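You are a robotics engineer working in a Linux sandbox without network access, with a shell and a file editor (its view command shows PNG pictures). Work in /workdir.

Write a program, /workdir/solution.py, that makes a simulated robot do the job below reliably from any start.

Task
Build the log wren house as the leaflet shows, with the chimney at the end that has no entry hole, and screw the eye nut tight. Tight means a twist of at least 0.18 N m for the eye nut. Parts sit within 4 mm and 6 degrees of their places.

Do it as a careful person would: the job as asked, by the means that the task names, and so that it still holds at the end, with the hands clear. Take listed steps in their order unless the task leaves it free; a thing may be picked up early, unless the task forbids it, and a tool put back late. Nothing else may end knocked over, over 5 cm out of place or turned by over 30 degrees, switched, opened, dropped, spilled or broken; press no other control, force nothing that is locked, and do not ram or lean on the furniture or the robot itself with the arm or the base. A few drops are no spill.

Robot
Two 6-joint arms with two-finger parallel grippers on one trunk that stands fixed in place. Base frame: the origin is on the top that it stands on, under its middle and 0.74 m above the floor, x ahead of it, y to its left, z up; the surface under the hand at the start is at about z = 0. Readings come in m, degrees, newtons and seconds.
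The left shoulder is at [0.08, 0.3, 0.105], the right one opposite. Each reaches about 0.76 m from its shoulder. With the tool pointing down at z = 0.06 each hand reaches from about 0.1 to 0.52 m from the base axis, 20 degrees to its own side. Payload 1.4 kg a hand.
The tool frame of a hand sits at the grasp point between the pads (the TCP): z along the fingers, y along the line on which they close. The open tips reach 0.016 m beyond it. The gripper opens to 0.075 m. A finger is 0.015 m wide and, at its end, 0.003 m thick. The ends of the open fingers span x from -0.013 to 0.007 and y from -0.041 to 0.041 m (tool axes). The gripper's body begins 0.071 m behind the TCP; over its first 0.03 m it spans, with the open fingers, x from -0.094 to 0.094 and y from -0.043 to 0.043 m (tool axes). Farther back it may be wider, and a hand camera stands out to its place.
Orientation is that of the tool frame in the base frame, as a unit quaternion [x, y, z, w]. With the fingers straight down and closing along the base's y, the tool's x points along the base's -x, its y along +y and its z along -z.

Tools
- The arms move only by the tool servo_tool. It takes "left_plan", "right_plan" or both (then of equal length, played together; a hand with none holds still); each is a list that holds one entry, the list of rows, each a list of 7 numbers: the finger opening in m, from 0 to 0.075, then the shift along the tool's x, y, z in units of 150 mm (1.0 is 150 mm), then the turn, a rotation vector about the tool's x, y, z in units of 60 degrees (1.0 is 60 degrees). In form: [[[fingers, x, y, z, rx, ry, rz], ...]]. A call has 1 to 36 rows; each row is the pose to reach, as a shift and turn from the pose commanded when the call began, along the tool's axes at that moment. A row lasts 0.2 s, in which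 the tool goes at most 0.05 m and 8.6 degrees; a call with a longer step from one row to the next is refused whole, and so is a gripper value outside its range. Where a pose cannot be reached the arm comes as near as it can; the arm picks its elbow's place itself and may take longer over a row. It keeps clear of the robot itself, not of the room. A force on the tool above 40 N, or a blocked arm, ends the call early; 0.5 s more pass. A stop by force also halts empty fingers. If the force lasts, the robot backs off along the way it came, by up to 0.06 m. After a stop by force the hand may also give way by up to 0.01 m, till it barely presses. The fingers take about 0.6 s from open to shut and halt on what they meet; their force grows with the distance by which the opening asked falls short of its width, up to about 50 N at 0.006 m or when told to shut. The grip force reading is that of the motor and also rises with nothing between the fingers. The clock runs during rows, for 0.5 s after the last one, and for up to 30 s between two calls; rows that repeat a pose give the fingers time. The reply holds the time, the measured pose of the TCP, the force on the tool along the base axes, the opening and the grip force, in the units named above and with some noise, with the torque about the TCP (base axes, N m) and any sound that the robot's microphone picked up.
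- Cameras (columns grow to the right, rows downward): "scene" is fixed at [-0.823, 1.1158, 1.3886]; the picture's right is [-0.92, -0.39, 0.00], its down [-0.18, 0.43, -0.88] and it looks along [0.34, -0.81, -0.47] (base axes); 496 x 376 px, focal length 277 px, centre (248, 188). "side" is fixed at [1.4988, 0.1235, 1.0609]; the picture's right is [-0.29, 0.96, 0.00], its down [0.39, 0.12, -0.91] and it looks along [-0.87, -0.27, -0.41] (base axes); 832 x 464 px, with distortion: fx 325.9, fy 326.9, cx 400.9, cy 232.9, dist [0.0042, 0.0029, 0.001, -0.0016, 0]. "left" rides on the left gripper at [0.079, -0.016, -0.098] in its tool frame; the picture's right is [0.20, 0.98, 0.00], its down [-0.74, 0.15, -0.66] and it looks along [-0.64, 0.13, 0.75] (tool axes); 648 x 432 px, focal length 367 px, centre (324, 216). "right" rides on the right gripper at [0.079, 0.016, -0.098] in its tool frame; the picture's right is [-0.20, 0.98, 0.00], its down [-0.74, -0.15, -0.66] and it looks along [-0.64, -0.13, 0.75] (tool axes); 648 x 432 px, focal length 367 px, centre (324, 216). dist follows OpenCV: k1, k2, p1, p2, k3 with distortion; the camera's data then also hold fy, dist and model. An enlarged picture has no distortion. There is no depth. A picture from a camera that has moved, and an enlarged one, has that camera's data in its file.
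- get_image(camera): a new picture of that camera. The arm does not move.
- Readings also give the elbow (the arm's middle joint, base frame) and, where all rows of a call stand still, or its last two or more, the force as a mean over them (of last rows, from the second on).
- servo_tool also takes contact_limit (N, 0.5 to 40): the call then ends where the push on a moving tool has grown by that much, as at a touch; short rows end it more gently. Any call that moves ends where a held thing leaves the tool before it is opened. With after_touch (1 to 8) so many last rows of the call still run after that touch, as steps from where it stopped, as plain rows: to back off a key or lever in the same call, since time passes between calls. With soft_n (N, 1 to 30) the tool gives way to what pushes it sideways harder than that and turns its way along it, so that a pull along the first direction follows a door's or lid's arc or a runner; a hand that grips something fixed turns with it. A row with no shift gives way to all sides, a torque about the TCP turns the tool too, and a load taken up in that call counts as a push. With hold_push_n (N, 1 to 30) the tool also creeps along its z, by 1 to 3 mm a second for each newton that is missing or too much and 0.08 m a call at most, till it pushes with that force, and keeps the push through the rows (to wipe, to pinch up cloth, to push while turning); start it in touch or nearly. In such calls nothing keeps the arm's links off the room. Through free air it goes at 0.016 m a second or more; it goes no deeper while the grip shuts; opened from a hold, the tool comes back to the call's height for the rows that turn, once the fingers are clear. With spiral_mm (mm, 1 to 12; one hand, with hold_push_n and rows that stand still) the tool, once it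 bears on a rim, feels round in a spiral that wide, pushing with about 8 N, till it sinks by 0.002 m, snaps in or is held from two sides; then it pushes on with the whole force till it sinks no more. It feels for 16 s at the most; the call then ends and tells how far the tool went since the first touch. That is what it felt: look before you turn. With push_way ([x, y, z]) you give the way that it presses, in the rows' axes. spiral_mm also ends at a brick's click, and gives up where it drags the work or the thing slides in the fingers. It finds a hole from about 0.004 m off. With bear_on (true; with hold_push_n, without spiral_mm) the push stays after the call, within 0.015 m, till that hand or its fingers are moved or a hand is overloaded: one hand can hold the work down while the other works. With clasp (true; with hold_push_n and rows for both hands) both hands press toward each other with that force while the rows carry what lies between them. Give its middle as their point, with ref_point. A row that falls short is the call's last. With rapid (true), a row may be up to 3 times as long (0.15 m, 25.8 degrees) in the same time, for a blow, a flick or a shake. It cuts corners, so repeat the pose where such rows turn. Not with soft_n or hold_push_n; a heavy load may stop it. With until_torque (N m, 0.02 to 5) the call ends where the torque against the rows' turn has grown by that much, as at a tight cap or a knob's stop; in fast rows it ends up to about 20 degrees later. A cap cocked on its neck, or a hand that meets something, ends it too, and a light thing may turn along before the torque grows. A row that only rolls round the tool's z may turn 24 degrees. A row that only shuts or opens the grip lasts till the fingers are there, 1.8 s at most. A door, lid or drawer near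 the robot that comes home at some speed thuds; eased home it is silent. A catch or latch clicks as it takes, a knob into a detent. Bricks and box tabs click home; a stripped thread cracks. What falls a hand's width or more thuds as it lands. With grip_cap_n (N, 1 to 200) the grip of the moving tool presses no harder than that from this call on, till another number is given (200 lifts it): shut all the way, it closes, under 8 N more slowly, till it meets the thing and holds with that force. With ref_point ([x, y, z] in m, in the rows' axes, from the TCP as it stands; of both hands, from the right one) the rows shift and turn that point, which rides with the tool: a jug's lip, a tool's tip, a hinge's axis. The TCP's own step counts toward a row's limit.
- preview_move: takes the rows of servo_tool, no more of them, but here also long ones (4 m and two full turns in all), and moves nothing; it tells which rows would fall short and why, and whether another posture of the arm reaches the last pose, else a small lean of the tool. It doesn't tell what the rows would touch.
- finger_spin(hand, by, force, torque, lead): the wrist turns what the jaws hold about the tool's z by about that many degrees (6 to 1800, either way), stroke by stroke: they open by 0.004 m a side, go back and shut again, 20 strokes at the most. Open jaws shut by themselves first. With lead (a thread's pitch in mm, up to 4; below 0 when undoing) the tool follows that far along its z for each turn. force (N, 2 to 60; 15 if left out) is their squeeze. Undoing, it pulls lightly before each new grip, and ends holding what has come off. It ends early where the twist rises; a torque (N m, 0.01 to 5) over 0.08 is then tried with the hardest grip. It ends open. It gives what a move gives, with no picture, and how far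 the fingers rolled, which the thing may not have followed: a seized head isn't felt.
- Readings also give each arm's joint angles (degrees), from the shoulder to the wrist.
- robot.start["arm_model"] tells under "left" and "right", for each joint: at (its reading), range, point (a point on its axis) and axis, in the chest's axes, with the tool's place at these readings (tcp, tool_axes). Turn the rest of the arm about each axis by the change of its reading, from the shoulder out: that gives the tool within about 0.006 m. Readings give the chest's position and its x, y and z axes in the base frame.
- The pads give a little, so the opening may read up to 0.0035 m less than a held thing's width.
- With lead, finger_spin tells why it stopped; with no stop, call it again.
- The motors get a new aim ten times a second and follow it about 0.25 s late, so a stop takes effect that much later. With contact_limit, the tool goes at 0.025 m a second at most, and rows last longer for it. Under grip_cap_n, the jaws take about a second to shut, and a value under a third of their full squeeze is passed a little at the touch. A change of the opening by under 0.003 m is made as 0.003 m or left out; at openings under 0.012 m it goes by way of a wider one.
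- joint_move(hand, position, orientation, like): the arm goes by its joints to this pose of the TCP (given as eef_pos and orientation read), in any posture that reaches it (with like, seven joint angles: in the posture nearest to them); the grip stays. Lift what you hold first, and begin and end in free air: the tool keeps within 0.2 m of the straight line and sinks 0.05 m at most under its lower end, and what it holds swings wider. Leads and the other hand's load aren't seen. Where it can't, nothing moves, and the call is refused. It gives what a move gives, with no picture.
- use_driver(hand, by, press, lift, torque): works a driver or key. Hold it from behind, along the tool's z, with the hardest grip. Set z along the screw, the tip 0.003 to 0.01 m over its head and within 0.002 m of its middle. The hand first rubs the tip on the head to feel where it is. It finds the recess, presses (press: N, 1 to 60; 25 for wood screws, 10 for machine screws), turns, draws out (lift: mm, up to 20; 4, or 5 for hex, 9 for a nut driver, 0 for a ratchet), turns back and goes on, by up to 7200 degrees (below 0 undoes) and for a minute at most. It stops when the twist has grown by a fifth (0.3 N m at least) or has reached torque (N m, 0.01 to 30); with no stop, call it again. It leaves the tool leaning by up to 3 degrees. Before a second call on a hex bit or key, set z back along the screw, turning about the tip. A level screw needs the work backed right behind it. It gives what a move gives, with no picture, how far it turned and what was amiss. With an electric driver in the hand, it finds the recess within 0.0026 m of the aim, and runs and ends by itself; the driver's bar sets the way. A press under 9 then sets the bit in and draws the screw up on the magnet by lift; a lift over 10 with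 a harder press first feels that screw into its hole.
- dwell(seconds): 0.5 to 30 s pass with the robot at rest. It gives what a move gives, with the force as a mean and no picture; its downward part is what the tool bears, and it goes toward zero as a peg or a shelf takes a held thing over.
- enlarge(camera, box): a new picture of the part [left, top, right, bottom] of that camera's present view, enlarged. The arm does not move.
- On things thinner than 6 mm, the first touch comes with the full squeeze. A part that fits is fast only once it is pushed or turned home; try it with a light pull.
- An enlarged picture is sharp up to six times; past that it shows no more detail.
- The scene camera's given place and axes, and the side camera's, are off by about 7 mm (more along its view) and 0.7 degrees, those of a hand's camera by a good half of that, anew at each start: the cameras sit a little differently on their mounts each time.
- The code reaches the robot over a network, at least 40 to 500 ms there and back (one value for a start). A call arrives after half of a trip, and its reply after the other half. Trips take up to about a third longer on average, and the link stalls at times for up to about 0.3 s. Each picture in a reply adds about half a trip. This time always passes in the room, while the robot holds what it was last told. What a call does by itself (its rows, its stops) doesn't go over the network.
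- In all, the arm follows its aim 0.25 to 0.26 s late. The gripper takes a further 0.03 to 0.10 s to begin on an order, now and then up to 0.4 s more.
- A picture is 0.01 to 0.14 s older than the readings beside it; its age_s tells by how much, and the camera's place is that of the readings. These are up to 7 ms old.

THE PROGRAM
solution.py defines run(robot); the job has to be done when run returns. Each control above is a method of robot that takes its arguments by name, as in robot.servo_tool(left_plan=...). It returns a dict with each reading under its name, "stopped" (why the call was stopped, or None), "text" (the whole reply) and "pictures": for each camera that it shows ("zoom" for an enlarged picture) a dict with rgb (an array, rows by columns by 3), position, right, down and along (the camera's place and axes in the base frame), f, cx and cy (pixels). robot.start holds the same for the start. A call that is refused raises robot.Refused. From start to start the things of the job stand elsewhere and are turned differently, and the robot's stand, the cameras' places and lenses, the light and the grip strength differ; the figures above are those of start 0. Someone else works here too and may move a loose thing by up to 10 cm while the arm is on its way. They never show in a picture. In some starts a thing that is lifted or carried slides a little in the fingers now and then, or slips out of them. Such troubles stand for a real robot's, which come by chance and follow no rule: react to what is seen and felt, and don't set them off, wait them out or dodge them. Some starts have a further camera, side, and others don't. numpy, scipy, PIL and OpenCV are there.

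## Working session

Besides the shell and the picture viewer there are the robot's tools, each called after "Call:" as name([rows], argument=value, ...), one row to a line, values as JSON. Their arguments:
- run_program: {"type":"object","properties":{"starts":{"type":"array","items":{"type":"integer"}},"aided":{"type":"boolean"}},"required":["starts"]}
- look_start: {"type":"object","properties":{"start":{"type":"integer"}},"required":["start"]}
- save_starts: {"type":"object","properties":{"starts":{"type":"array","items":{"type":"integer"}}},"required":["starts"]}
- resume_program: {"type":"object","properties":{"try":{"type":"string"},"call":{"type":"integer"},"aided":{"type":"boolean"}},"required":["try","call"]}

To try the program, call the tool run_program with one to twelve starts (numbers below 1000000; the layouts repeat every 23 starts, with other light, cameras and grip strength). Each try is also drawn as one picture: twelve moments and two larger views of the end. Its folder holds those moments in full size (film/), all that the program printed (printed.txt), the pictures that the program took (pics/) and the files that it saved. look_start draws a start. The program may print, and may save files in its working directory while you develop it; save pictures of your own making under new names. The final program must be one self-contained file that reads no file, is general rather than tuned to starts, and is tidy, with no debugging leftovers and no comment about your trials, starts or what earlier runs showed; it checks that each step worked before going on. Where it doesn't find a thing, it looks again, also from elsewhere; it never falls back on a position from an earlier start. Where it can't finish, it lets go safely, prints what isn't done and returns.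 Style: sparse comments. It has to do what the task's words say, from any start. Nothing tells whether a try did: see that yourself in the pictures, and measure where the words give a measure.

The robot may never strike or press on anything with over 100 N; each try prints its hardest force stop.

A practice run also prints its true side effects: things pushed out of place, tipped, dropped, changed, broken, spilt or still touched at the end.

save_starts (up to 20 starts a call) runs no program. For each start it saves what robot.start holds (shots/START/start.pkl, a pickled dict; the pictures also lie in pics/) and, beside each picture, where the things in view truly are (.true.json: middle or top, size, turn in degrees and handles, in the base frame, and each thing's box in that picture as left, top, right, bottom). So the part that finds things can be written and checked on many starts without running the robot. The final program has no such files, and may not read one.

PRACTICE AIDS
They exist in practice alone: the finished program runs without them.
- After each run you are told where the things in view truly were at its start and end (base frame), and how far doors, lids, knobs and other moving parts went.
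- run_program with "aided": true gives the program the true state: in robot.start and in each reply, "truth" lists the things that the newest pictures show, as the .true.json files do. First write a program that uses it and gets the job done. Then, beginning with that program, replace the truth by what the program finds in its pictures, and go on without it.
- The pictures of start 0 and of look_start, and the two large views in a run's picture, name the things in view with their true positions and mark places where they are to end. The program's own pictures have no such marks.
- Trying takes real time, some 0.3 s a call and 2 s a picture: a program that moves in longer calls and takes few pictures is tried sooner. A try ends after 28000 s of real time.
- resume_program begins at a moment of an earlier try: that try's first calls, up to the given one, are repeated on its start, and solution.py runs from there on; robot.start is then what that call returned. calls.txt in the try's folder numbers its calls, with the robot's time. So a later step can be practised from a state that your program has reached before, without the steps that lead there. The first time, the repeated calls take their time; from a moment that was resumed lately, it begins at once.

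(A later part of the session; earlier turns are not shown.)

```bash
cd /workdir; cat src/c_vision.py src/f_look.py
```

```text
# ---------------------------------------------------------------- poses as unknowns

class Var:
    """Unknown numbers with a Gaussian prior."""

    def __init__(self, sigma, mean=None):
        self.info = np.diag(np.array(sigma, float) ** -2)
        self.mean = np.zeros(len(sigma)) if mean is None else np.array(mean, float)
        self.x, self.covariance = self.mean.copy(), np.linalg.inv(self.info)

    def commit(self):
        self.mean, self.info = self.x.copy(), np.linalg.inv(self.covariance)


def nudge(x):
    return frame(rot(x[3:]), x[:3])


class ArmModel:
    """How the true hand and its camera differ from the readings: joint zeros, sag, foot and mount."""
    UNITS = np.r_[[DEG] * 12, [MM] * 3, [DEG] * 3, [MM] * 3, [DEG] * 3]
    USUAL = np.r_[0, 0.5, 0, 1, 0, 0, 0, 0.9, 0.7, 2.9, 3.7, 0, 7, 0, -1, 0, -1, 0, np.zeros(6)]
    SPREAD = np.r_[0.8, 0.7, 0.5, 2, 1.7, 3.5, 0.01, 0.4, 0.4, 0.8, 0.8, 0.01, 12, 8, 2, 0.3, 0.5, 0.01,
                   4, 4, 4, 0.3, 0.3, 0.3]

    def __init__(self, side):
        self.side, self.foot = side, shift(0.06, 0.3 * side, 0)
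        right, along = unit([0.2030 * side, 0.9792, 0]), unit([-0.6430, 0.1333 * side, 0.7542])
        self.camera = frame(np.c_[right, np.cross(along, right), along], (0.0786, -0.0163 * side, -0.098))
        self.var = Var(self.SPREAD * self.UNITS, self.USUAL * self.UNITS)
        # With the fingers down, the grasp point is read to within a few millimetres.
        for x, y in ((0.25, 0.1), (0.42, 0.1), (0.25, 0.4), (0.42, 0.4)):
            T = frame(DOWN, (x, y * side, 0.06))
            J = Stance(self, inverse(side, T), 0).state()[1][self.var]
            J = (J[:3] + np.cross(J[3:].T, T[:3, 3]).T) / (np.array([[4], [7], [2.5]]) * MM)
            self.var.info += J.T @ J

    def bend(self, q):
        """Each joint's lever under the hand's weight, and its error."""
        T, points, axes = forward(self.side, q)
        lever = -cross(axes, put(T, (-0.03, 0, -0.09))[..., None, :] - points)[..., 2]
        return lever, np.array([0, 0, 0, 0.1, 0.09, 0]) * DEG * np.tanh(lever / 0.013)

    def stand(self):
        return self.foot @ nudge(self.var.x[12:18]) @ inv(self.foot)

    def error(self, q):
        lever, play = self.bend(q)
        return self.var.x[:6] + self.var.x[6:12] * lever + play

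    def chain(self, q, error=None):
        B = self.stand()
        T, points, axes = forward(self.side, q + (self.error(q) if error is None else error))
        return B @ T, put(B, points), axes @ B[:3, :3].T

    def joints(self, T):
        """Readings at which the true tool stands at T."""
        q = inverse(self.side, inv(self.stand()) @ T)
        return q - self.error(q - self.var.x[:6])

    def eye(self):
        return self.camera @ nudge(self.var.x[18:])


class Stance:
    """One arm at rest at given readings."""

    def __init__(self, model, q, opening, slack=0.1):
        self.model, self.q, self.opening = model, q, opening
        self.slack = Var(np.array([1, 0.7, 0.7, 1, 1, 1]) * slack * DEG)
        self.lever, self.play = model.bend(q)

    def chain(self):
        x = self.model.var.x
        return self.model.chain(self.q, x[:6] + x[6:12] * self.lever + self.play + self.slack.x)

    def state(self):
        T, points, axes = self.chain()
        J = np.r_[cross(points, axes).T, axes.T]
        return T, {self.model.var: np.c_[J, J * self.lever, twists(self.model.foot), np.zeros((6, 6))], self.slack: J}

    def camera(self):
        T, links = self.state()
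        T = T @ self.model.eye()
        links[self.model.var][:, 18:] = twists(T)
        return T, links


class Body:
    """A part; its pose is given in the base frame, or in the tool frame of the arm that holds it."""

    def __init__(self, kind, pose, holder=None):
        self.kind, self.shape, self.holder = kind, SHAPES[kind], holder
        self.set(pose)

    def set(self, pose, shift_mm=0.01, turn_deg=0.01):
        self.origin = pose.copy()
        self.var = Var(np.r_[np.ones(3) * shift_mm * MM, np.ones(3) * turn_deg * DEG])

    def loosen(self, shift_mm, turn_deg):
        self.set(self.pose, shift_mm, turn_deg)

    def slide(self, shift_mm, tilt_deg=0.3):
        """Lets it shift and turn on the table, however it lies."""
        self.loosen([shift_mm, shift_mm, 0.3], [tilt_deg, tilt_deg, shift_mm * MM / self.shape.radius / DEG])
        R = block_diag(self.origin[:3, :3], self.origin[:3, :3])
        self.var.info = R.T @ self.var.info @ R

    @property
    def pose(self):
        return self.origin @ nudge(self.var.x)

    def state(self, stances):
        T, links = (np.eye(4), {}) if self.holder is None else stances[self.holder].state()
        T = T @ self.pose
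        return T, {**links, self.var: twists(T)}


class Finger(Body):
    def __init__(self, holder, sign):
        super().__init__("finger1" if sign > 0 else "finger2", np.eye(4), holder)
        self.sign = sign

    def state(self, stances):
        T, links = stances[self.holder].state()
        return T @ shift(0, self.sign * stances[self.holder].opening / 2, 0), links


# ---------------------------------------------------------------- fitting edges

class View:
    """A hand camera's picture, with the stances of both arms."""

    def __init__(self, picture, side, stances):
        picture = picture or dict(rgb=None, f=366.9, cx=324, cy=216)
        self.rgb, self.side, self.stances = picture["rgb"], side, stances
        self.f, self.centre = picture["f"], np.array([picture["cx"], picture["cy"]]) - 0.5
        self.size = np.array((648, 432) if self.rgb is None else self.rgb.shape[1::-1])

    def camera(self):
        return self.stances[self.side].camera()

    def project(self, C, points):
        local = (points - C[:3, 3]) @ C[:3, :3]
        depth = np.where(local[..., 2:] > 0.01, local[..., 2:], np.nan)
        return np.nan_to_num(local[..., :2] / depth * self.f + self.centre, nan=-1e4), local

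    def within(self, uv, margin=2):
        return ((uv > margin) & (uv < self.size - 1 - margin)).all(-1)

    def sample(self, uv):
        return cv2.remap(self.rgb, uv.astype(np.float32), None, cv2.INTER_LINEAR, borderMode=cv2.BORDER_REPLICATE)


def pierces(planes, points, eye, grow):
    """Which of the sight lines from the points to the eye pass through a convex piece."""
    a = points @ planes[:, :3].T + planes[:, 3] - grow
    b = planes[:, :3] @ eye + planes[:, 3] - grow
    t = a / np.where(np.abs(a - b) < 1e-12, 1e-12, a - b)
    enter = np.where(a > 0, np.where(b > 0, 2.0, t), 0.0).max(1)
    leave = np.where((a <= 0) & (b > 0), t, 1.0).min(1)
    return enter < leave


class Blockers:
    """What may hide an edge in a view: the bodies, both hands and the other arm."""

    def __init__(self, view, bodies):
        self.eye = view.camera()[0][:3, 3]
        solids = [(b.shape, b.state(view.stances)[0], -0.15 * MM) for b in bodies]
        balls = [(0.06, 0.3 * side, z, 0.05) for side in (1, -1) for z in (0.04, 0.11)]
        for side, stance in view.stances.items():
            T, points, axes = stance.chain()
            solids.append((SHAPES["palm"], T, 0.0))
            if not any(isinstance(b, Finger) for b in bodies):
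                solids += [(f.shape, f.state(view.stances)[0], 1.2 * MM) for f in (Finger(side, 1), Finger(side, -1))]
            balls += list(np.column_stack(arm_balls(side, T, points, axes))[-4 if side == view.side else 0:])
        self.centres, self.radii = np.array(balls)[:, :3], np.array(balls)[:, 3]
        solids.append((SHAPES["stand"], np.eye(4), 0.0))
        self.solids = [(shape, inv(T), grow) for shape, T, grow in solids]

    def hide(self, points):
        ray = points - self.eye
        to_ball = self.centres - self.eye
        t = np.clip(ray @ to_ball.T / (ray * ray).sum(1, keepdims=True), 0, 1)
        out = (norm(t[..., None] * ray[:, None] - to_ball) < self.radii + 3 * MM).any(1)
        for shape, Ti, grow in self.solids:
            p, e = put(Ti, points), put(Ti, self.eye)
            near = np.flatnonzero(pierces(shape.bounds, p, e, max(grow, 0)) & ~out)
            for planes in shape.planes:
                if len(near):
                    hit = pierces(planes, p[near], e, grow)
                    out[near[hit]] = True
                    near = near[~hit]
        return out


class Edges:
    """The visible edge points of one body in one view, and the picture's edges near them."""

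    def __init__(self, view, body, blockers, reach, limit=400):
        self.view, self.body = view, body
        shape, T, C = body.shape, body.state(view.stances)[0], view.camera()[0]
        sight = unit(put(inv(T), C[:3, 3]) - shape.points)
        f1, f2 = (sight * shape.n1).sum(1), (sight * shape.n2).sum(1)
        rim = f1 * f2 < 0
        i = np.flatnonzero(rim | (shape.crease & (np.minimum(f1, f2) > 0.12)))
        world = put(T, shape.points[i])
        uv, local = view.project(C, world)
        ok = view.within(uv, 4)
        if ok.any():
            ok[ok] = ~blockers.hide(world[ok])
        i, uv, local = i[ok], uv[ok], local[ok]
        d = shape.along[i] @ (C[:3, :3].T @ T[:3, :3]).T
        tangent = d[:, :2] - local[:, :2] * d[:, 2:] / local[:, 2:]
        pixels = norm(tangent) * shape.length[i] * view.f / local[:, 2]
        share = np.minimum(pixels / max(4.0, pixels.sum() / limit), 1) * (norm(tangent) > 0.15)
        ok = np.diff(np.floor(np.r_[0, np.cumsum(share)] + 1e-6)) > 0
        self.index, self.uv, self.tangent = i[ok], uv[ok], unit(tangent[ok])
        self.points, self.rim, self.count = shape.points[self.index], rim[self.index], int(ok.sum())
        self.normal = self.tangent[:, ::-1] * (1, -1)
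        if self.count:
            self.scale = view.f / np.median(local[ok, 2])
            self.reach = int(np.clip(reach * self.scale, 3, 60))
            self.search()

    def search(self):
        steps = np.arange(-self.reach - 4, self.reach + 5)
        grid = self.uv[:, None] + steps[None, :, None] * self.normal[:, None]
        rgb = np.mean([self.view.sample(grid + k * self.tangent[:, None]) for k in (-2, -1, 0, 1, 2)], axis=0)
        colour = np.log(rgb + 12) @ np.array([[0.3, 2.5, 0], [0.55, -2.5, 1.2], [0.15, 0, -1.2]])
        slope = (colour[:, 2:] - colour[:, :-2]) / 2
        size = norm(slope)
        sharp = norm(slope[:, 3:-3] - 0.35 * (slope[:, 6:] + slope[:, :-6]))
        left, mid, right = size[:, 2:-4], size[:, 3:-3], size[:, 4:-2]
        peak = (mid >= left) & (mid > right) & self.view.within(grid[:, 4:-4], 1)
        strength = np.where(peak, np.minimum(sharp, mid), 0)
        best = np.argsort(-strength, axis=1)[:, :5]
        place = steps[4:-4] + 0.5 * (left - right) / np.minimum(left - 2 * mid + right, -1e-9)
        self.found = np.take_along_axis(place, best, 1)
        strength = np.take_along_axis(strength, best, 1)
        self.weight = strength ** 2 / (strength ** 2 + 0.03 ** 2)
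        self.weight *= np.sqrt(strength / np.maximum(strength[:, :1], 1e-6))

    def linear(self, T, C):
        """Each point's present offset along its normal (pixels) and its gradient by the body's twist."""
        world = put(T, self.points)
        uv, local = self.view.project(C, world)
        g = np.c_[self.normal, -(self.normal * local[:, :2]).sum(1) / local[:, 2]] * self.view.f / local[:, 2:]
        g = g @ C[:3, :3].T
        return ((uv - self.uv) * self.normal).sum(1), np.c_[g, cross(world, g)]

    def match(self, offset, sigma):
        miss = self.found - offset[:, None]
        w = self.weight * np.exp(-0.5 * (miss / sigma) ** 2)
        total = w.sum(1)
        return (w * miss).sum(1) / np.maximum(total, 1e-9), total / (total + 0.15)

    def agreement(self, sigma=1.2):
        offset = self.linear(self.body.state(self.view.stances)[0], self.view.camera()[0])[0]
        return (self.weight * np.exp(-0.5 * ((self.found - offset[:, None]) / sigma) ** 2)).max(1)


def linearise(edges, columns, size):
    cameras, out = {}, []
    for e in edges:
        if e.view not in cameras:
            cameras[e.view] = e.view.camera()
        C, moves_camera = cameras[e.view]
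        T, moves_body = e.body.state(e.view.stances)
        A = np.zeros((6, size))
        for links, sign in ((moves_body, 1), (moves_camera, -1)):
            for var, J in links.items():
                if var in columns:
                    A[:, columns[var]] += sign * J
        out.append((e, *e.linear(T, C), A))
    return out


def fit(views, bodies, free, others=(), reaches=(3.0, 1.2)):
    """Moves the free unknowns until the bodies' edges lie on those of the pictures."""
    ends = np.cumsum([len(v.x) for v in free])
    columns = {v: slice(end - len(v.x), end) for v, end in zip(free, ends)}
    prior, mean = block_diag(*[v.info for v in free]), np.concatenate([v.mean for v in free])
    edges = []
    for reach in reaches:
        edges = []
        for view in views:
            blockers = Blockers(view, [*bodies, *others])
            edges += [e for e in (Edges(view, b, blockers, reach * MM) for b in bodies) if e.count > 3]
        for part in (0.5, 0.4, 0.3, 0.22, 0.15, 0.1, 0.07, 0.0):
            x = np.concatenate([v.x for v in free])
            H, g = prior.copy(), prior @ (mean - x)
            for e, offset, J, A in linearise(edges, columns, ends[-1]):
                sigma = max(0.8, 0.2 * MM * e.scale, part * e.reach)
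                miss, w = e.match(offset, sigma)
                w = w / (2 * max(1.0, 0.5 * sigma)) ** 2
                used = np.flatnonzero(A.any(0))
                A = A[:, used]
                H[np.ix_(used, used)] += A.T @ ((J.T * w) @ J) @ A
                g[used] += A.T @ (J.T @ (w * miss))
            step = np.linalg.solve(H, g)
            for v in free:
                v.x = v.x + step[columns[v]]
    covariance = np.linalg.inv(H)
    for v in free:
        v.covariance = covariance[columns[v], columns[v]]
    return edges



def agreement(edges, body=None):
    """The share of a body's outline, or of all, that the pictures bear out."""
    return np.concatenate([e.agreement() for e in edges if body in (e.body, None)] + [np.zeros(12)]).mean()


def support(edges, body):
    """Like the agreement, but the short edges of a long part count as much as the long ones."""
    own = [e for e in edges if e.body is body]
    if not own:
        return 0.0
    agreed = np.concatenate([e.agreement() for e in own])
    lengthwise = np.concatenate([np.abs(body.shape.along[e.index] @ body.shape.long) > 0.7 for e in own])
    return math.sqrt(np.prod([agreed[group].sum() / (group.sum() + 5) for group in (lengthwise, ~lengthwise)]))


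def slipped(views, body, others, reach):
    """The other pose along the body's length at which its short edges show best."""
    steps, scores = np.linspace(-reach, reach, 81), 0.0
    for view in views:
        e, T = Edges(view, body, Blockers(view, [body, *others]), reach), body.state(view.stances)[0]
        if e.count:
            offset, J = e.linear(T, view.camera()[0])
            miss = e.found - (offset + steps[:, None] * (J[:, :3] @ T[:3, :3] @ body.shape.long))[..., None]
            scores += (e.weight * np.exp(-0.5 * (miss / max(1.5, MM * e.scale)) ** 2)).max(2).sum(1)
    return body.pose @ shift(steps[np.argmax(scores * (np.abs(steps) > 4 * MM))] * body.shape.long)
# ---------------------------------------------------------------- looking

class Eyes(Rig):
    def stances(self):
        stances = {side: Stance(arm.model, arm.q, arm.opening) for side, arm in self.arms.items()}
        for side, arm in self.arms.items():
            stances[side].slack.x = arm.slack
        return stances

    def shoot(self, arm, stances, points=None):
        """A picture by a hand's camera, enlarged round the points if any are given."""
        if points is not None:
            whole = View(None, arm.side, stances)
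            uv = np.clip(whole.project(whole.camera()[0], points)[0], 0, whole.size)
            half = np.clip((np.ptp(uv, axis=0) / whole.size).max() * 0.58 + 0.02, 0.1, 0.5) * whole.size
            middle = np.clip((uv.max(0) + uv.min(0)) / 2, half, whole.size - half)
            if half[0] < 0.42 * whole.size[0]:
                corners = np.r_[middle - half, middle + half].round().astype(int).tolist()
                return View(self.call("enlarge", camera=arm.name, box=corners)["pictures"]["zoom"], arm.side, stances)
        return View(self.call("get_image", camera=arm.name)["pictures"][arm.name], arm.side, stances)

    def visible(self, arm, q, points, skip):
        stances = self.stances()
        stances[arm.side] = Stance(arm.model, q, OPEN)
        view = View(None, arm.side, stances)
        seen = view.within(view.project(view.camera()[0], points)[0], 8)
        return (seen & ~Blockers(view, [b for b in self.bodies if b not in skip]).hide(points)).mean()

    def face(self, arm, points, reach, rise, skip=(), keep=False):
        """Brings an empty hand's camera to where it sees the points, from the given distances and elevations."""
        middle, count = points.mean(0), 2500
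        az, roll = self.random.uniform(0, 2 * math.pi, (2, count))
        el, d = self.random.uniform(*rise, count) * DEG, self.random.uniform(*reach, count)
        R = about(2, az) @ about(1, math.pi / 2 + el) @ about(2, roll)
        Q = arm.model.joints(frame(R @ about(0, -11 * DEG), middle - d[:, None] * R[..., 2]) @ inv(arm.model.eye()))
        cost = 0.1 * norm((Q - arm.q) * (2, 2, 2, 1, 1, 0.5)) + 0.2 * d / reach[1]
        order = [i for i in np.argsort(cost + 9 * (leeway(arm.side, Q) < 4 * DEG))[:150] if leeway(arm.side, Q[i]) > 0]
        order = np.array(order, int)[self.room(arm, Q[order], OPEN) > 1.5 * ROOM][:24] if order else []
        choices = [(self.visible(arm, Q[i], points, skip) - cost[i], Q[i]) for i in order]
        if keep and norm(put(arm.pose(), arm.model.eye()[:3, 3]) - middle) < 1.15 * reach[1]:
            choices.append((self.visible(arm, arm.q, points, skip) - 0.1, None))
        for _, q in sorted(choices, key=lambda c: -c[0])[:4]:
            try:
                if q is not None:
                    self.travel(arm, q, OPEN)
                return True
            except Setback:
                continue
        return False

    def measure(self, views, loose, marks=(), reaches=(3.0, 1.2)):
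        """Fits the loose bodies to the views; with landmarks, the arms' own errors as well."""
        shown, stances = [*loose, *marks], views[0].stances
        arms = [self.arms[side] for side in {v.side for v in views}] if marks else []
        free = [b.var for b in shown] + [v for arm in arms for v in (arm.model.var, stances[arm.side].slack)]
        edges = fit(views, shown, free, [b for b in self.bodies if b not in shown], reaches)
        scores = {}
        for body in shown:
            scores[body] = np.concatenate([e.agreement() for e in edges if e.body is body] + [np.zeros(12)]).mean()
        note("measure", self, views, loose, marks, scores)
        for arm in arms:
            arm.slack = stances[arm.side].slack.x
            arm.model.var.commit()
        return scores
```

```bash
cd /workdir; cat src/f_survey.py src/d_detect.py; cat dev/show.py dev/ed.py dev/fake.py
```

```text
# ---------------------------------------------------------------- getting to know the table

OUTLOOKS = np.array([(-23, 11, 79, 75, -36, -101), (-20, -13, 98, 83, -28, -80), (-13, -30, 123, 64, -43, -102),
                     (-61, -29, 117, 53, 18, 112), (-5, 14, 75, 68, 26, 101), (26, 13, 86, 42, -49, -109),
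                     (-7, -24, 102, 79, -6, -77), (22, -18, 103, 81, -22, -101)]) * DEG
KIT = ["leaflet"] + ["roof"] * 2 + ["plain"] * 2 + ["ridge"] + ["log"] * 12 + ["chimney", "nut"]


class Survey(Eyes):
    def __init__(self, robot):
        super().__init__(robot)
        self.built, self.missing = [], []

    def adjust(self, views, bodies, reaches):
        """Fits the bodies and both arms' errors to many views at once."""
        fingers = [Finger(side, sign) for side in self.arms for sign in (1, -1)]
        free = [a.model.var for a in self.arms.values()] + [v.stances[v.side].slack for v in views]
        edges = fit(views, bodies + fingers, free + [b.var for b in bodies],
                    [b for b in self.bodies if b not in bodies], reaches)
        return {b: support(edges, b) for b in bodies}

    def sight_fingers(self, arm, views):
        """Finds how a camera sits on its hand, from several first guesses."""
        var, fingers, tries = arm.model.var, [Finger(arm.side, 1), Finger(arm.side, -1)], []
        for offset in [np.zeros(3), *box(7, 7, 10)]:
            var.x = var.mean + np.r_[np.zeros(18), offset * MM, np.zeros(3)]
            tries.append((agreement(fit(views, fingers, [var], reaches=(4, 2, 0.8))), var.x))
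            if tries[-1][0] > 0.72:
                break
        var.x = max(tries, key=lambda t: t[0])[1]
        note("log", "fingers", np.array([t[0] for t in tries]), var.x[18:21] * 1e3)

    def sight_base(self, view, spread):
        """Finds the base in one view, and turns that view's joints until it shows where it is believed to be."""
        clues, base = Clues([view], self.table, [], "wood"), self.base
        score, seen, T = 0, None, base.pose
        for attempt in range(24):
            if attempt % 3 == 1:
                poses = base.pose @ flat(*self.random.normal(size=(3, 600)) * [[spread], [spread], [0.04]])
                T = clues.climb(SHAPES["plate"], poses, np.array([1, 1, 0, 0.3, 0.3, 0.6]), (6, 5, 4, 3, 2), self.random, 12)[0]
            elif attempt:
                T = seen.pose @ nudge(self.random.normal(size=6) * np.r_[[6 * MM] * 3, [2 * DEG] * 3])
            guess = Body("base", T)
            guess.loosen(6, 2)
            found = agreement(fit([view], [guess], [guess.var], reaches=(10, 6, 3, 1.5)))
            if found > score or seen is None:
                score, seen = found, guess
            if score > 0.78:
                break
        note("log", "sight", attempt, score, (seen.pose[:3, 3] - base.pose[:3, 3]) * 1e3, rotvec(seen.pose) / DEG)
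        if score < 0.6:
            return False
        wanted, slack = base.pose @ inv(seen.pose) @ view.camera()[0], view.stances[view.side].slack
        for _ in range(4):
            C, links = view.camera()
            step = wanted @ inv(C)
            slack.x = slack.x + np.linalg.solve(links[slack], np.r_[step[:3, 3], rotvec(step)])
        return True

    def calibrate(self, views):
        """Learns both arms' errors from their own fingers and from the base."""
        for arm in self.arms.values():
            self.sight_fingers(arm, [v for v in views if v.side == arm.side][:3])
        self.table = Table(views)
        self.base = Body("base", flat(0.32, 0, 0))
        self.base.loosen([40, 40, 0.01], [0.01, 0.01, 1])
        used = []
        for view in views * 2:
            if view not in used and self.sight_base(view, 0.015 if used else 0.035):
                used.append(view)
                self.adjust(used, [self.base], (5, 2))
        return len({v.side for v in used}) == 2

    def seeing(self, views, body, most=6):
        """The views that show the body best."""
        points = put(body.pose, np.split(body.shape.probes, 2)[0])

        def worth(view):
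            uv, local = view.project(view.camera()[0], points)
            seen = view.within(uv, 4) & ~Blockers(view, []).hide(points)
            return seen.mean() / norm(local).mean()
        return [view for w, view in sorted(((worth(v), v) for v in views), key=lambda p: -p[0])[:most] if w > 0.2]

    def settle(self, views, kind, T, twins):
        """Fits a part near T, and the poses that look much like the result; gives the best with its score."""
        def attempt(pose, reaches):
            body = Body(kind, pose)
            body.slide(5, 2 if kind == "nut" else 0.3)
            return support(fit(views, [body], [body.var], self.bodies, reaches), body), body

        shape, views = SHAPES[kind], self.seeing(views, Body(kind, T))
        tries = [attempt(T, (5, 2.5, 1.2))]
        if shape.radius > 0.05 and tries[0][0] < 0.78:
            tries.append(attempt(slipped(views, tries[0][1], self.bodies, 42 * MM), (2.5, 1.2)))
        T = max(tries, key=lambda t: t[0])[1].pose
        tries += [attempt(T @ shift(shape.middle) @ turn(twin) @ shift(-shape.middle), (2.5, 1.2)) for twin in twins]
        note("log", "   settle", kind, np.array([t[0] for t in tries]))
        return max(tries, key=lambda t: t[0])

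    def seek(self, views, usual=False):
        """Adds what the views show of the missing parts to the known bodies."""
        clues = {}
        for kind in list(self.missing):
            if COLOUR[kind] not in clues:
                clues = {COLOUR[kind]: Clues(views, self.table, self.bodies, COLOUR[kind])}
            traces, tries = clues[COLOUR[kind]], [(0, None)]
            twins = [] if usual and kind == "log" else TWINS.get(kind, [])
            for rest in (RESTS[kind][:1] if usual else RESTS[kind]) * 3:
                T, evidence = traces.guess(kind, rest, self.random)
                note("log", "  guess", kind, rest, evidence, T[:3, 3] * 1e3)
                if evidence > 0.12:
                    tries.append(self.settle(views, kind, T, twins))
                if tries[-1][0] > (0.6 if usual else 0.7):
                    break
            score, body = max(tries, key=lambda t: t[0])
            if score > 0.5:
                self.bodies.append(body)
                self.missing.remove(kind)
                traces.explain(body)

    def loose(self):
        return [b for b in self.standing() if b.kind in RESTS and b.kind != "leaflet" and b not in self.built]

    def lose(self, body):
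        note("log", "LOST", body.kind, body.pose[:3, 3] * 1e3)
        self.bodies.remove(body)
        self.missing.append(body.kind)

    def review(self, views):
        """Refits the loose parts that the views show and gives their scores; those that have gone count as missing."""
        shown = [b for b in self.loose() if self.seeing(views, b)]
        for body in shown:
            body.slide(4, 2 if body.kind == "nut" else 0.3)
        edges = fit(views, shown, [b.var for b in shown], [b for b in self.bodies if b not in shown], (5, 2.5, 1.2)) if shown else []
        note("measure", self, views, shown, [], {b: support(edges, b) for b in shown})
        for body in shown:
            if agreement(edges, body) < 0.3 and sum(e.count for e in edges if e.body is body) > 50:
                self.lose(body)
        return {b: support(edges, b) for b in shown}

    def glance(self, points, reach=(0.2, 0.3), rise=(50, 85)):
        """A new view of the points by a free hand, if one can be had."""
        for arm in sorted(self.arms.values(), key=lambda a: -a.side * points[:, 1].mean()):
            if arm.held is None and self.face(arm, points, reach, rise):
                return [self.shoot(arm, self.stances())]
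        return []

    def search(self, near, least=0):
        """Looks over the table, outward from a point, until no part is missing."""
        spots = np.array(list(itertools.product((0.1, 0.25, 0.42, 0.58), (-0.36, -0.2, 0, 0.2, 0.36), [0.0])))
        patch, views = np.insert(np.r_[circle(0.05, 6), circle(0.1, 12)], 2, 0.02, axis=1), []
        for k, spot in enumerate([near * (1, 1, 0)] * 2 + list(spots[np.argsort(norm(spots - near))])):
            if k >= least and not self.missing:
                break
            views += self.glance(spot + patch)
            self.review(views[-1:])
            if views and self.missing:
                self.seek(views[-3:])

    def holed(self, views, gable):
        """Evidence for an entry hole in a gable; negative where a plain face shows."""
        body, others = Body("entry", gable.pose), [b for b in self.bodies if b is not gable]
        edges = [Edges(v, body, Blockers(v, [body, *others]), 2 * MM, limit=2000) for v in views]
        drawn = (body.shape.n1 == body.shape.n2).all(1)
        return sum((e.agreement(2.0)[drawn[e.index]] - 0.45).sum() for e in edges if e.count)

    def tell_gables(self, views):
        gables = [b for b in self.bodies if b.kind == "plain"]
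        for gable in gables * 3:
            evidence = [self.holed(views, b) for b in gables]
            note("log", "holes", np.array(evidence))
            if abs(evidence[0] - evidence[1]) > 10:
                break
            views = views + self.glance(put(gable.pose, box(20, 26, (20, 40)) * MM), rise=(25, 50))
            self.review(views[-1:])
        entry = gables[np.argmax(evidence)]
        entry.kind, entry.shape = "entry", SHAPES["entry"]

    def outlook(self):
        """Views of the whole table, from high enough to clear whatever stands on it."""
        views = []
        for arm in self.arms.values():
            for q in OUTLOOKS * (arm.side, 1, 1, 1, arm.side, arm.side):
                self.travel(arm, q, OPEN)
                views.append(self.shoot(arm, self.stances()))
        return views

    def chart(self, views):
        """Calibrates the arms and finds the parts in the views of the outlook."""
        if not self.calibrate([views[k + first] for k in (0, 2, 1, 3) for first in (0, len(OUTLOOKS))]):
            raise Setback("the base was not found")
        self.table.find_sides(views)
        self.cleats = Body("cleats", self.base.pose)
        self.cleats.slide(2)
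        self.bodies, self.missing = [self.base, self.cleats], list(KIT)
        self.seek(views, usual=True)
        scores = self.adjust(views, list(self.bodies), (3, 1.2))
        note("log", "adjusted", np.array(list(scores.values())))
        for body in self.loose():
            if scores[body] < 0.62:
                self.lose(body)
        self.seek(views, usual=True)
        for arm in self.arms.values():
            arm.model.var.commit()
        self.cleats.set(self.cleats.pose)

    def survey(self):
        unseen = Body("unseen", np.eye(4))
        self.fixtures.append(unseen)
        views = self.outlook()
        note("views", self, views)
        self.chart(views)
        self.search(self.base.pose[:3, 3])
        if self.missing:
            raise Setback("not found: " + ", ".join(self.missing))
        self.fixtures.remove(unseen)
        self.fixtures += [Body("easel", b.pose) for b in self.bodies if b.kind == "leaflet"]
        self.tell_gables(views)
# ---------------------------------------------------------------- finding parts by colour and outline

COLOUR = dict(base="wood", log="wood", ridge="wood", plain="red", entry="red", roof="green", nut="brass",
              chimney="stone", leaflet="paper")
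# Roll and pitch (degrees) with which each kind can lie on the table; the usual one first.
RESTS = dict(log=[(0, 0)], plain=[(0, 0), (90, 0)], entry=[(0, 0), (90, 0)], roof=[(0, 0), (161, 0)],
             ridge=[(0, 0), (90, 0), (180, -4.5)], chimney=[(0, 0), (90, 0)], nut=[(103, 0), (0, 0)], leaflet=[(0, 0)])
TWINS = dict(log=[EX * math.pi / 2], ridge=[EZ * math.pi])


def ramp(x, low, high):
    return np.clip((x - low) / (high - low), 0, 1)


def chroma(rgb):
    """Redness, yellowness and brightness as logarithms."""
    mix = np.array([[1, 0, 0.3], [-1, 1, 0.5], [0, -1, 0.2]], np.float32)
    return np.log(cv2.GaussianBlur(rgb.astype(np.float32), (0, 0), 0.9) + 3) @ mix


def ground(view, pixels, height=0.0):
    """Where the sight lines of pixels meet a level plane."""
    C = view.camera()[0]
    rays = np.insert((pixels - view.centre) / view.f, 2, 1, axis=-1) @ C[:3, :3].T
    return C[:3, 3] + rays * ((C[2, 3] - height) / np.maximum(-rays[..., 2], 0.05))[..., None]


class Table:
    """The table's colour in each camera, and its extent."""

    def __init__(self, views):
        self.low, self.high = np.array([-0.06, -0.4]), np.array([0.78, 0.4])
        self.colours = {side: self.colour([v for v in views if v.side == side]) for side in (1, -1)}

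    def uncovered(self, view, bodies, stride=4):
        """The pixels in which only the table and unknown things should show."""
        size = view.size // stride
        points = ground(view, (np.mgrid[:size[0], :size[1]].T.reshape(-1, 2) + 0.5) * stride - 0.5)
        free = ((points[:, :2] > self.low) & (points[:, :2] < self.high)).all(1)
        free[free] = ~Blockers(view, bodies).hide(points[free])
        free = cv2.resize(free.reshape(size[::-1]).astype(np.float32), tuple(view.size.tolist()))
        return (cv2.erode(free, np.ones((5, 5))) > 0.7) & (view.rgb.max(2) > 14)

    def colour(self, views):
        samples = np.concatenate([chroma(v.rgb)[self.uncovered(v, []) & (np.abs(v.rgb[..., 0] - 168.0) < 78)][::7]
                                  for v in views])
        hue = samples[:, 0] - 0.55 * samples[:, 1]
        counts, bins = np.histogram(hue[samples[:, 1] > np.percentile(samples[:, 1], 20)], 100, (-0.5, 0.5))
        mode = bins[np.convolve(counts, np.hanning(9), "same").argmax()]
        return np.median(samples[np.abs(hue - mode) < 0.04], axis=0)

    def find_sides(self, views):
        """Its sides are where the brightness falls most on the way out."""
        ys = np.arange(0.36, 0.56, 0.002)
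        for side, bound in ((1, self.high), (-1, self.low)):
            points, falls = np.stack(np.meshgrid(np.arange(0.15, 0.75, 0.01), side * ys, 0.0), -1)[:, :, 0], 0
            for view in views:
                uv = view.project(view.camera()[0], points)[0]
                seen = view.within(uv)
                seen[seen] = ~Blockers(view, []).hide(points[seen])
                bright = np.log(view.sample(uv)[..., 1] + 3.0)
                falls += (np.clip(bright[:-3] - bright[3:], -0.4, 0.4) * (seen[:-3] & seen[3:])).sum(1)
            bound[1] = side * (ys[falls.argmax()] - 2 * MM)

    def shows(self, view, bodies, colour):
        """From 1 where the colour shows on the table to -1 where another does; 0 where the table is hidden."""
        like = likeness(view.rgb, self.colours[view.side], colour)
        return ((2 * like - 1) * self.uncovered(view, bodies)).astype(np.float32)


def likeness(rgb, table, colour):
    """How much each pixel has a part's colour, from 0 to 1."""
    red, yellow, bright = np.moveaxis(chroma(rgb) - table, 2, 0)
    hue = red - 0.55 * yellow
    if colour == "wood":
        return ramp(hue, 0.035, 0.105) * ramp(cv2.dilate(hue, np.ones((5, 5))), 0.55, 0.4)
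    if colour == "red":
        return ramp(hue, 0.28, 0.42)
    if colour == "green":
        return ramp(red, -0.22, -0.36) * ramp(hue, -0.1, -0.2) * ramp(rgb[..., 0] * 1.0, 235, 215)
    if colour == "brass":
        return cv2.dilate(ramp(yellow - 1.5 * hue, 0.3, 0.55) * ramp(hue, 0.03, -0.03) * ramp(yellow, 0.1, 0.25), np.ones((3, 3)))
    if colour == "paper":
        return ramp(yellow, -0.13, -0.23)
    around = cv2.medianBlur(((bright + 3) * 50).clip(0, 255).astype(np.uint8), 121) / 50 - 3
    return ramp(around - bright - 2.5 * yellow, 0.4, 0.7) * ramp(yellow, 0, -0.08) * ramp(np.abs(hue), 0.16, 0.08)


def resting(kind, roll, pitch):
    """The pose in which a part lies with its middle over the origin."""
    shape, T = SHAPES[kind], turn(EY * pitch * DEG) @ turn(EX * roll * DEG)
    return shift(*-put(T, shape.middle)[:2], -put(T, shape.corners)[:, 2].min()) @ T


class Clues:
    """Where some views show a colour that no known body accounts for."""

    def __init__(self, views, table, bodies, colour):
        self.views, self.maps = views, [table.shows(v, bodies, colour) for v in views]

    def explain(self, body):
        for view, field in zip(self.views, self.maps):
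            C = view.camera()[0]
            for piece in body.shape.pieces:
                uv = view.project(C, put(body.pose, piece))[0]
                if uv.min() > -5e3:
                    outline = cv2.convexHull(uv.round().astype(np.int32))
                    cv2.fillConvexPoly(field, outline, 0.0)
                    cv2.polylines(field, [outline], True, 0.0, 4)

    def weigh(self, shape, poses):
        """Evidence for each pose: the colour on the shape, less that just round it."""
        points, total = put(poses, shape.probes).astype(np.float32), np.zeros(len(poses))
        for view, field in zip(self.views, self.maps):
            uv = view.project(view.camera()[0].astype(np.float32), points)[0].astype(np.float32)
            on, off = np.split(cv2.remap(field, uv, None, cv2.INTER_LINEAR), 2, axis=1)
            total += on.mean(1) - 0.7 * np.maximum(off, 0).mean(1)
        return total

    def climb(self, shape, poses, freedom, sizes, random, keep=40):
        """Improves the best of the poses by random shifts and turns in the given freedoms."""
        for size in sizes:
            poses = poses[np.argsort(-self.weigh(shape, poses))[:keep]]
            steps = random.normal(size=(len(poses), 12, 6)) * freedom * size * MM
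            steps[:, 0] = 0
            R = Rotation.from_rotvec(steps[..., 3:].reshape(-1, 3) / shape.radius).as_matrix().reshape(-1, 12, 3, 3)
            middle = put(poses, shape.middle)[:, None]
            tries = frame(R, middle + steps[..., :3] - (R @ middle[..., None])[..., 0]) @ poses[:, None]
            best = self.weigh(shape, tries.reshape(-1, 4, 4)).reshape(-1, 12).argmax(1)
            poses, keep = tries[np.arange(len(poses)), best], max(6, int(keep * 0.7))
        evidence = self.weigh(shape, poses)
        return poses[evidence.argmax()], evidence.max()

    def guess(self, kind, rest, random, count=1200):
        """The likeliest pose of a part that lies in the given way, and the evidence for it."""
        shape, lying = SHAPES["board" if kind == "roof" else kind], resting(kind, *rest)
        inner = put(lying, np.split(shape.probes, 2)[0])
        spots = [ground(v, np.argwhere(cv2.erode(field, np.ones((3, 3))) > 0.4)[::3, ::-1], inner[:, 2].mean())
                 for v, field in zip(self.views, self.maps)]
        spots = np.concatenate(spots)
        if not len(spots):
            return lying, 0.0
        cells = np.unique((spots[:, :2] / (6 * MM)).round(), axis=0) * 6 * MM
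        at, anchors = random.choice(cells, count), 0.7 * random.choice(inner, count) * (1, 1, 0)
        poses = flat(*at.T, random.uniform(-1, 1, count) * (0.3 if kind == "leaflet" else math.pi)) @ frame(t=-anchors) @ lying
        size = min(1.0, shape.radius / 0.06)
        return self.climb(shape, poses, (1, 1, 0, 0, 0, 1), np.array([10, 8, 6, 4, 3, 2, 1.2]) * size, random)
from lib import *
run=sys.argv[1];ims=[];lab=[];raw='raw' in sys.argv
for k in sys.argv[2:]:
    if not k.isdigit():continue
    W,loose,marks,bodies=loadfit(run,k)
    for w in W[:4]:
        ims.append(w.rgb if raw else draw(w,[*loose,*marks],[b for b in bodies if b not in loose and b not in marks]));lab.append(k)
sheet(ims,'/workdir/v/a.png',3 if len(ims)>4 else 2,1 if len(ims)>4 else 1.3,lab)
def sub(f,a,b):
    f='/workdir/src/'+f if '/' not in f else f
    s=open(f).read();assert s.count(a)==1,(f,s.count(a),a);open(f,'w').write(s.replace(a,b))
def between(f,a,b,new):
    f='/workdir/src/'+f if '/' not in f else f
    s=open(f).read();i=s.index(a);j=s.index(b,i) if b else len(s);open(f,'w').write(s[:i]+new+s[j:])
from lib import *
class Fake:
    """Kinematic stand-in for dry runs."""
    class Refused(Exception):pass
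    def __init__(s):
        s.T={1:frame(DOWN,(.4,.297,.13)),-1:frame(DOWN,(.4,-.297,.13))};s.w={1:.075,-1:.075};s.t=0;s.start=s.reply();s.job=None
    def reply(s):
        r=dict(clock=s.t,stopped=None,text='')
        for k,n in((1,'left'),(-1,'right')):
            q=inverse(k,s.T[k])/DEG
            r.update({n+'_joint angles':np.insert(q*(-k,1,1,1,k,-k)+(0,0,0,0,90,0),2,0),n+'_eef_pos':s.T[k][:3,3],n+'_orientation':Rotation.from_matrix(s.T[k][:3,:3]).as_quat(),n+'_grip_width':s.w[k],n+'_ft_torque':[0,0,0]})
        return r
    def servo_tool(s,**kw):
        for k,n in((1,'left'),(-1,'right')):
            if n+'_plan' in kw:
                T0=s.T[k];rows=kw[n+'_plan'][0];assert len(rows)<=36
                for r in rows:
                    T=T0@frame(rot(np.array(r[4:])*60*DEG),np.array(r[1:4])*.15);d,a=gap(T,s.T[k]);assert d<.05 and a<8.6*DEG,(d,a/DEG);s.T[k]=T
                    s.w[k]=r[0] if r[0]>0 else getattr(s,'shut',.02)
                s.t+=.2*len(rows)+.8
        return s.reply()
    def joint_move(s,hand,position,orientation,like):
        s.T[1 if hand=='left' else -1]=frame(Rotation.from_quat(orientation).as_matrix(),position);s.t+=1;return s.reply()
    def get_image(s,camera):return dict(pictures={camera:dict(rgb=np.zeros((432,648,3),np.uint8),f=366.9,cx=324,cy=216)})
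    def enlarge(s,camera,box):return dict(pictures=dict(zoom=dict(rgb=np.zeros((432,648,3),np.uint8),f=366.9,cx=324,cy=216)))
    def dwell(s,seconds):s.t+=seconds;return s.reply()
```

View /workdir/start0/pics/000_side.png

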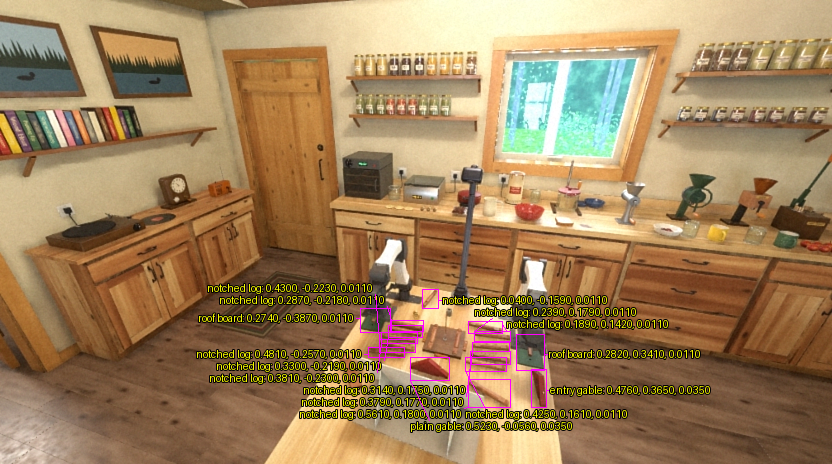

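```bash
cd /workdir; ls v | head -50; ls runs/018_start13 | head -30; ls runs/018_start13/film; cat dev/t29.py; cat dev/boot.py; cat dev/sheet.py
```

```text
a.png
b.png
c.png
d.png
e.png
s2.txt
s6.txt
calls.txt
ck101.pkl
ck128.pkl
ck144.pkl
ck168.pkl
ck196.pkl
ck221.pkl
ck237.pkl
ck262.pkl
ck286.pkl
ck38.pkl
ck56.pkl
ck83.pkl
film
film.png
fit101.pkl
fit103.pkl
fit109.pkl
fit114.pkl
fit120.pkl
fit128.pkl
fit130.pkl
fit136.pkl
fit139.pkl
fit144.pkl
fit147.pkl
fit153.pkl
fit157.pkl
fit163.pkl
fit168.pkl
00_0s.png
01_28s.png
02_61s.png
03_109s.png
04_144s.png
05_180s.png
06_244s.png
07_302s.png
08_378s.png
09_444s.png
10_549s.png
11_674s.png
from lib import *
from boot import truth
import lib
def quiet(w,*a):
    if w=='log' and not str(a[0]).startswith((' ','sight','fingers')):say(*a)
lib.note=quiet
def go(s):
    job,V=undump(glob.glob(f'/workdir/runs/*_start{s}/survey.pkl')[0]);job.__class__=Survey;job.built=[];V=V[-16:];t=time.time()
    job.chart(V)
    print('START',s,'missing',job.missing,time.time()-t,[(round(job.holed(V,b)),b.pose[:2,3]) for b in job.bodies if b.kind=='plain'],[b.pose[:2,3] for b in truth(s) if b.kind=='entry'],(inv(job.cleats.pose)@job.base.pose)[:3,3]*1e3,job.base.pose[:3,3]*1e3)
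    return job,V
if __name__=='__main__':
    ims=[]
    for s in map(int,sys.argv[1:]):
        job,V=go(s);dump((job,V),f'/tmp/boot{s}.pkl')
        for b in truth(s):
            c=min((c for c in job.bodies if COLOUR.get(c.kind)==COLOUR[b.kind]),key=lambda c:norm(c.pose[:2,3]-b.pose[:2,3]));print(f'{norm(c.pose[:2,3]-b.pose[:2,3])*1e3:.1f}',end=' ')
        print()
        ims+=[draw(V[i],job.bodies) for i in(2,5,13)]
    sheet(ims,'/workdir/v/a.png',3,.8)
from lib import *
import json
from scipy.optimize import least_squares
def truth(start):
    T={}
    for f in glob.glob(f'/workdir/shots/{start}/pics/*.true.json'):
        for t in json.load(open(f))['things']:T[(t['name'],tuple(t['centre']))]=t
    out=[]
    for t in T.values():
        k={'notched log':'log','entry gable':'entry','plain gable':'plain','roof board':'roof'}[t['name']]
        out.append(Body(k,flat(*t['centre'][:2],(t['yaw']+(90 if k=='roof' else 0))*DEG,.011 if k=='log' else 0)))
    return out
def load(run,models):
    D=pickle.load(open(f'/workdir/runs/{run}/data.pkl','rb'));V=[];Z=[]
    for d in D:
        s=d['s'];st={s:Stance(models[s],readq(s,d['r']),.075)}
        V.append(View(d['p'],s,st))
        for n,p in d.get('z',[]):
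            Z.append(View(p,s,st));Z[-1].name=f"{n} {d['i']}"
    return V,Z
def calib_sfm(run,V,models,W,sc):
    S=pickle.load(open(f'/workdir/runs/{run}/sfm.pkl','rb'))
    for s,m in models.items():
        idx=[i for i in range(len(V)) if V[i].side==s and S['cnt'][i]>60]
        def f(x):
            m.zero.x=x[:6];m.mount.x=x[6:];r=[]
            for i in idx:
                M=W@frame(S['R'][i],S['C'][i]*sc);C=V[i].camera()[0]
                r+=[(M[:3,3]-C[:3,3])*1e3,rotvec(M[:3,:3]@C[:3,:3].T)/DEG*5]
            return np.concatenate(r+[x[:6]/m.zero.sigma,x[6:]/m.mount.sigma])
        r=least_squares(f,np.zeros(12));f(r.x);print(s,r.fun.std(),m.zero.x/DEG,m.mount.x[:3]*1e3,m.mount.x[3:]/DEG)
# crude own-finger mask from the pictures
def add_masks(V):
    M={}
    for s in(1,-1):
        med=np.median(np.array([v.rgb.max(2) for v in V if v.side==s]),0);m=(med<100).astype(np.uint8)
        M[s]=cv2.dilate(cv2.morphologyEx(m,cv2.MORPH_OPEN,np.ones((3,3))),np.ones((9,9)))>0
    def within(self,uv,margin=2):
        ok=((uv>margin)&(uv<self.size-1-margin)).all(-1)
        p=np.clip((uv-self.centre)*366.9/self.f+[323.5,215.5],0,[647,431]).astype(int)
        return ok&~M[self.side][p[...,1],p[...,0]]
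    View.within=within
    return M
if __name__=='__main__':
    models={1:ArmModel(1),-1:ArmModel(-1)}
    V,_=load('005_start1',models);add_masks(V)
    calib_sfm('005_start1',V,models,nudge(np.r_[-14.5e-3,-5.35e-3,2.96e-3,np.array([-.42,1.69,.76])*DEG]),1.0177)
    B=truth(1)
    for b in B:b.loosen([.5,.5,.01],[.01,.01,.4])
    L=[b for b in B if b.kind=='log']
    t=time.time()
    free=[v for m in models.values() for v in(m.zero,m.mount,m.sag)]+[b.var for b in L]
    E=fit(V[::2],L,free,others=[b for b in B if b.kind!='log'],reaches=(8,4,2))
    print(time.time()-t,np.mean(np.concatenate([e.agreement() for e in E])))
    for m in models.values():print(m.zero.x/DEG,m.sag.x/DEG,m.mount.x[:3]*1e3,m.mount.x[3:]/DEG)
    print(np.array([np.r_[b.var.x[:2]*1e3,b.var.x[5]/DEG] for b in L]).T)
    pickle.dump({s:(m.zero.x,m.sag.x,m.mount.x) for s,m in models.items()},open('cal1.pkl','wb'))
    B+=[Body('base',flat(.332,.031,0)),Body('cleats',flat(.332,.031,0)),Body('ridge',flat(.605,-.258,120*DEG)),Body('chimney',flat(.17,.129,.5))]
    sheet([draw(V[i],B) for i in(16,28,64,87)],'/workdir/v/a.png',2,1.3)
import sys,numpy as np,cv2
def sheet(ims,path,cols=3,scale=1.0,labels=None):
    h=max(i.shape[0] for i in ims);w=max(i.shape[1] for i in ims)
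    rows=(len(ims)+cols-1)//cols
    W=np.zeros((rows*h,cols*w,3),np.uint8)
    for k,im in enumerate(ims):
        im=np.ascontiguousarray(im).copy()
        if im.ndim==2: im=np.dstack([im]*3)
        if labels is not None: cv2.putText(im,str(labels[k]),(5,22),0,.7,(0,255,255),2)
        W[(k//cols)*h:(k//cols)*h+im.shape[0],(k%cols)*w:(k%cols)*w+im.shape[1]]=im
    if scale!=1: W=cv2.resize(W,None,fx=scale,fy=scale,interpolation=cv2.INTER_AREA if scale<1 else cv2.INTER_CUBIC)
    cv2.imwrite(path,W[...,::-1])
if __name__=='__main__':
    import os
    out,cols,scale=sys.argv[1],int(sys.argv[2]),float(sys.argv[3])
    fs=sys.argv[4:]
    sheet([cv2.imread(f)[...,::-1] for f in fs],out,cols,scale,[os.path.basename(f)[:-4] for f in fs])
```

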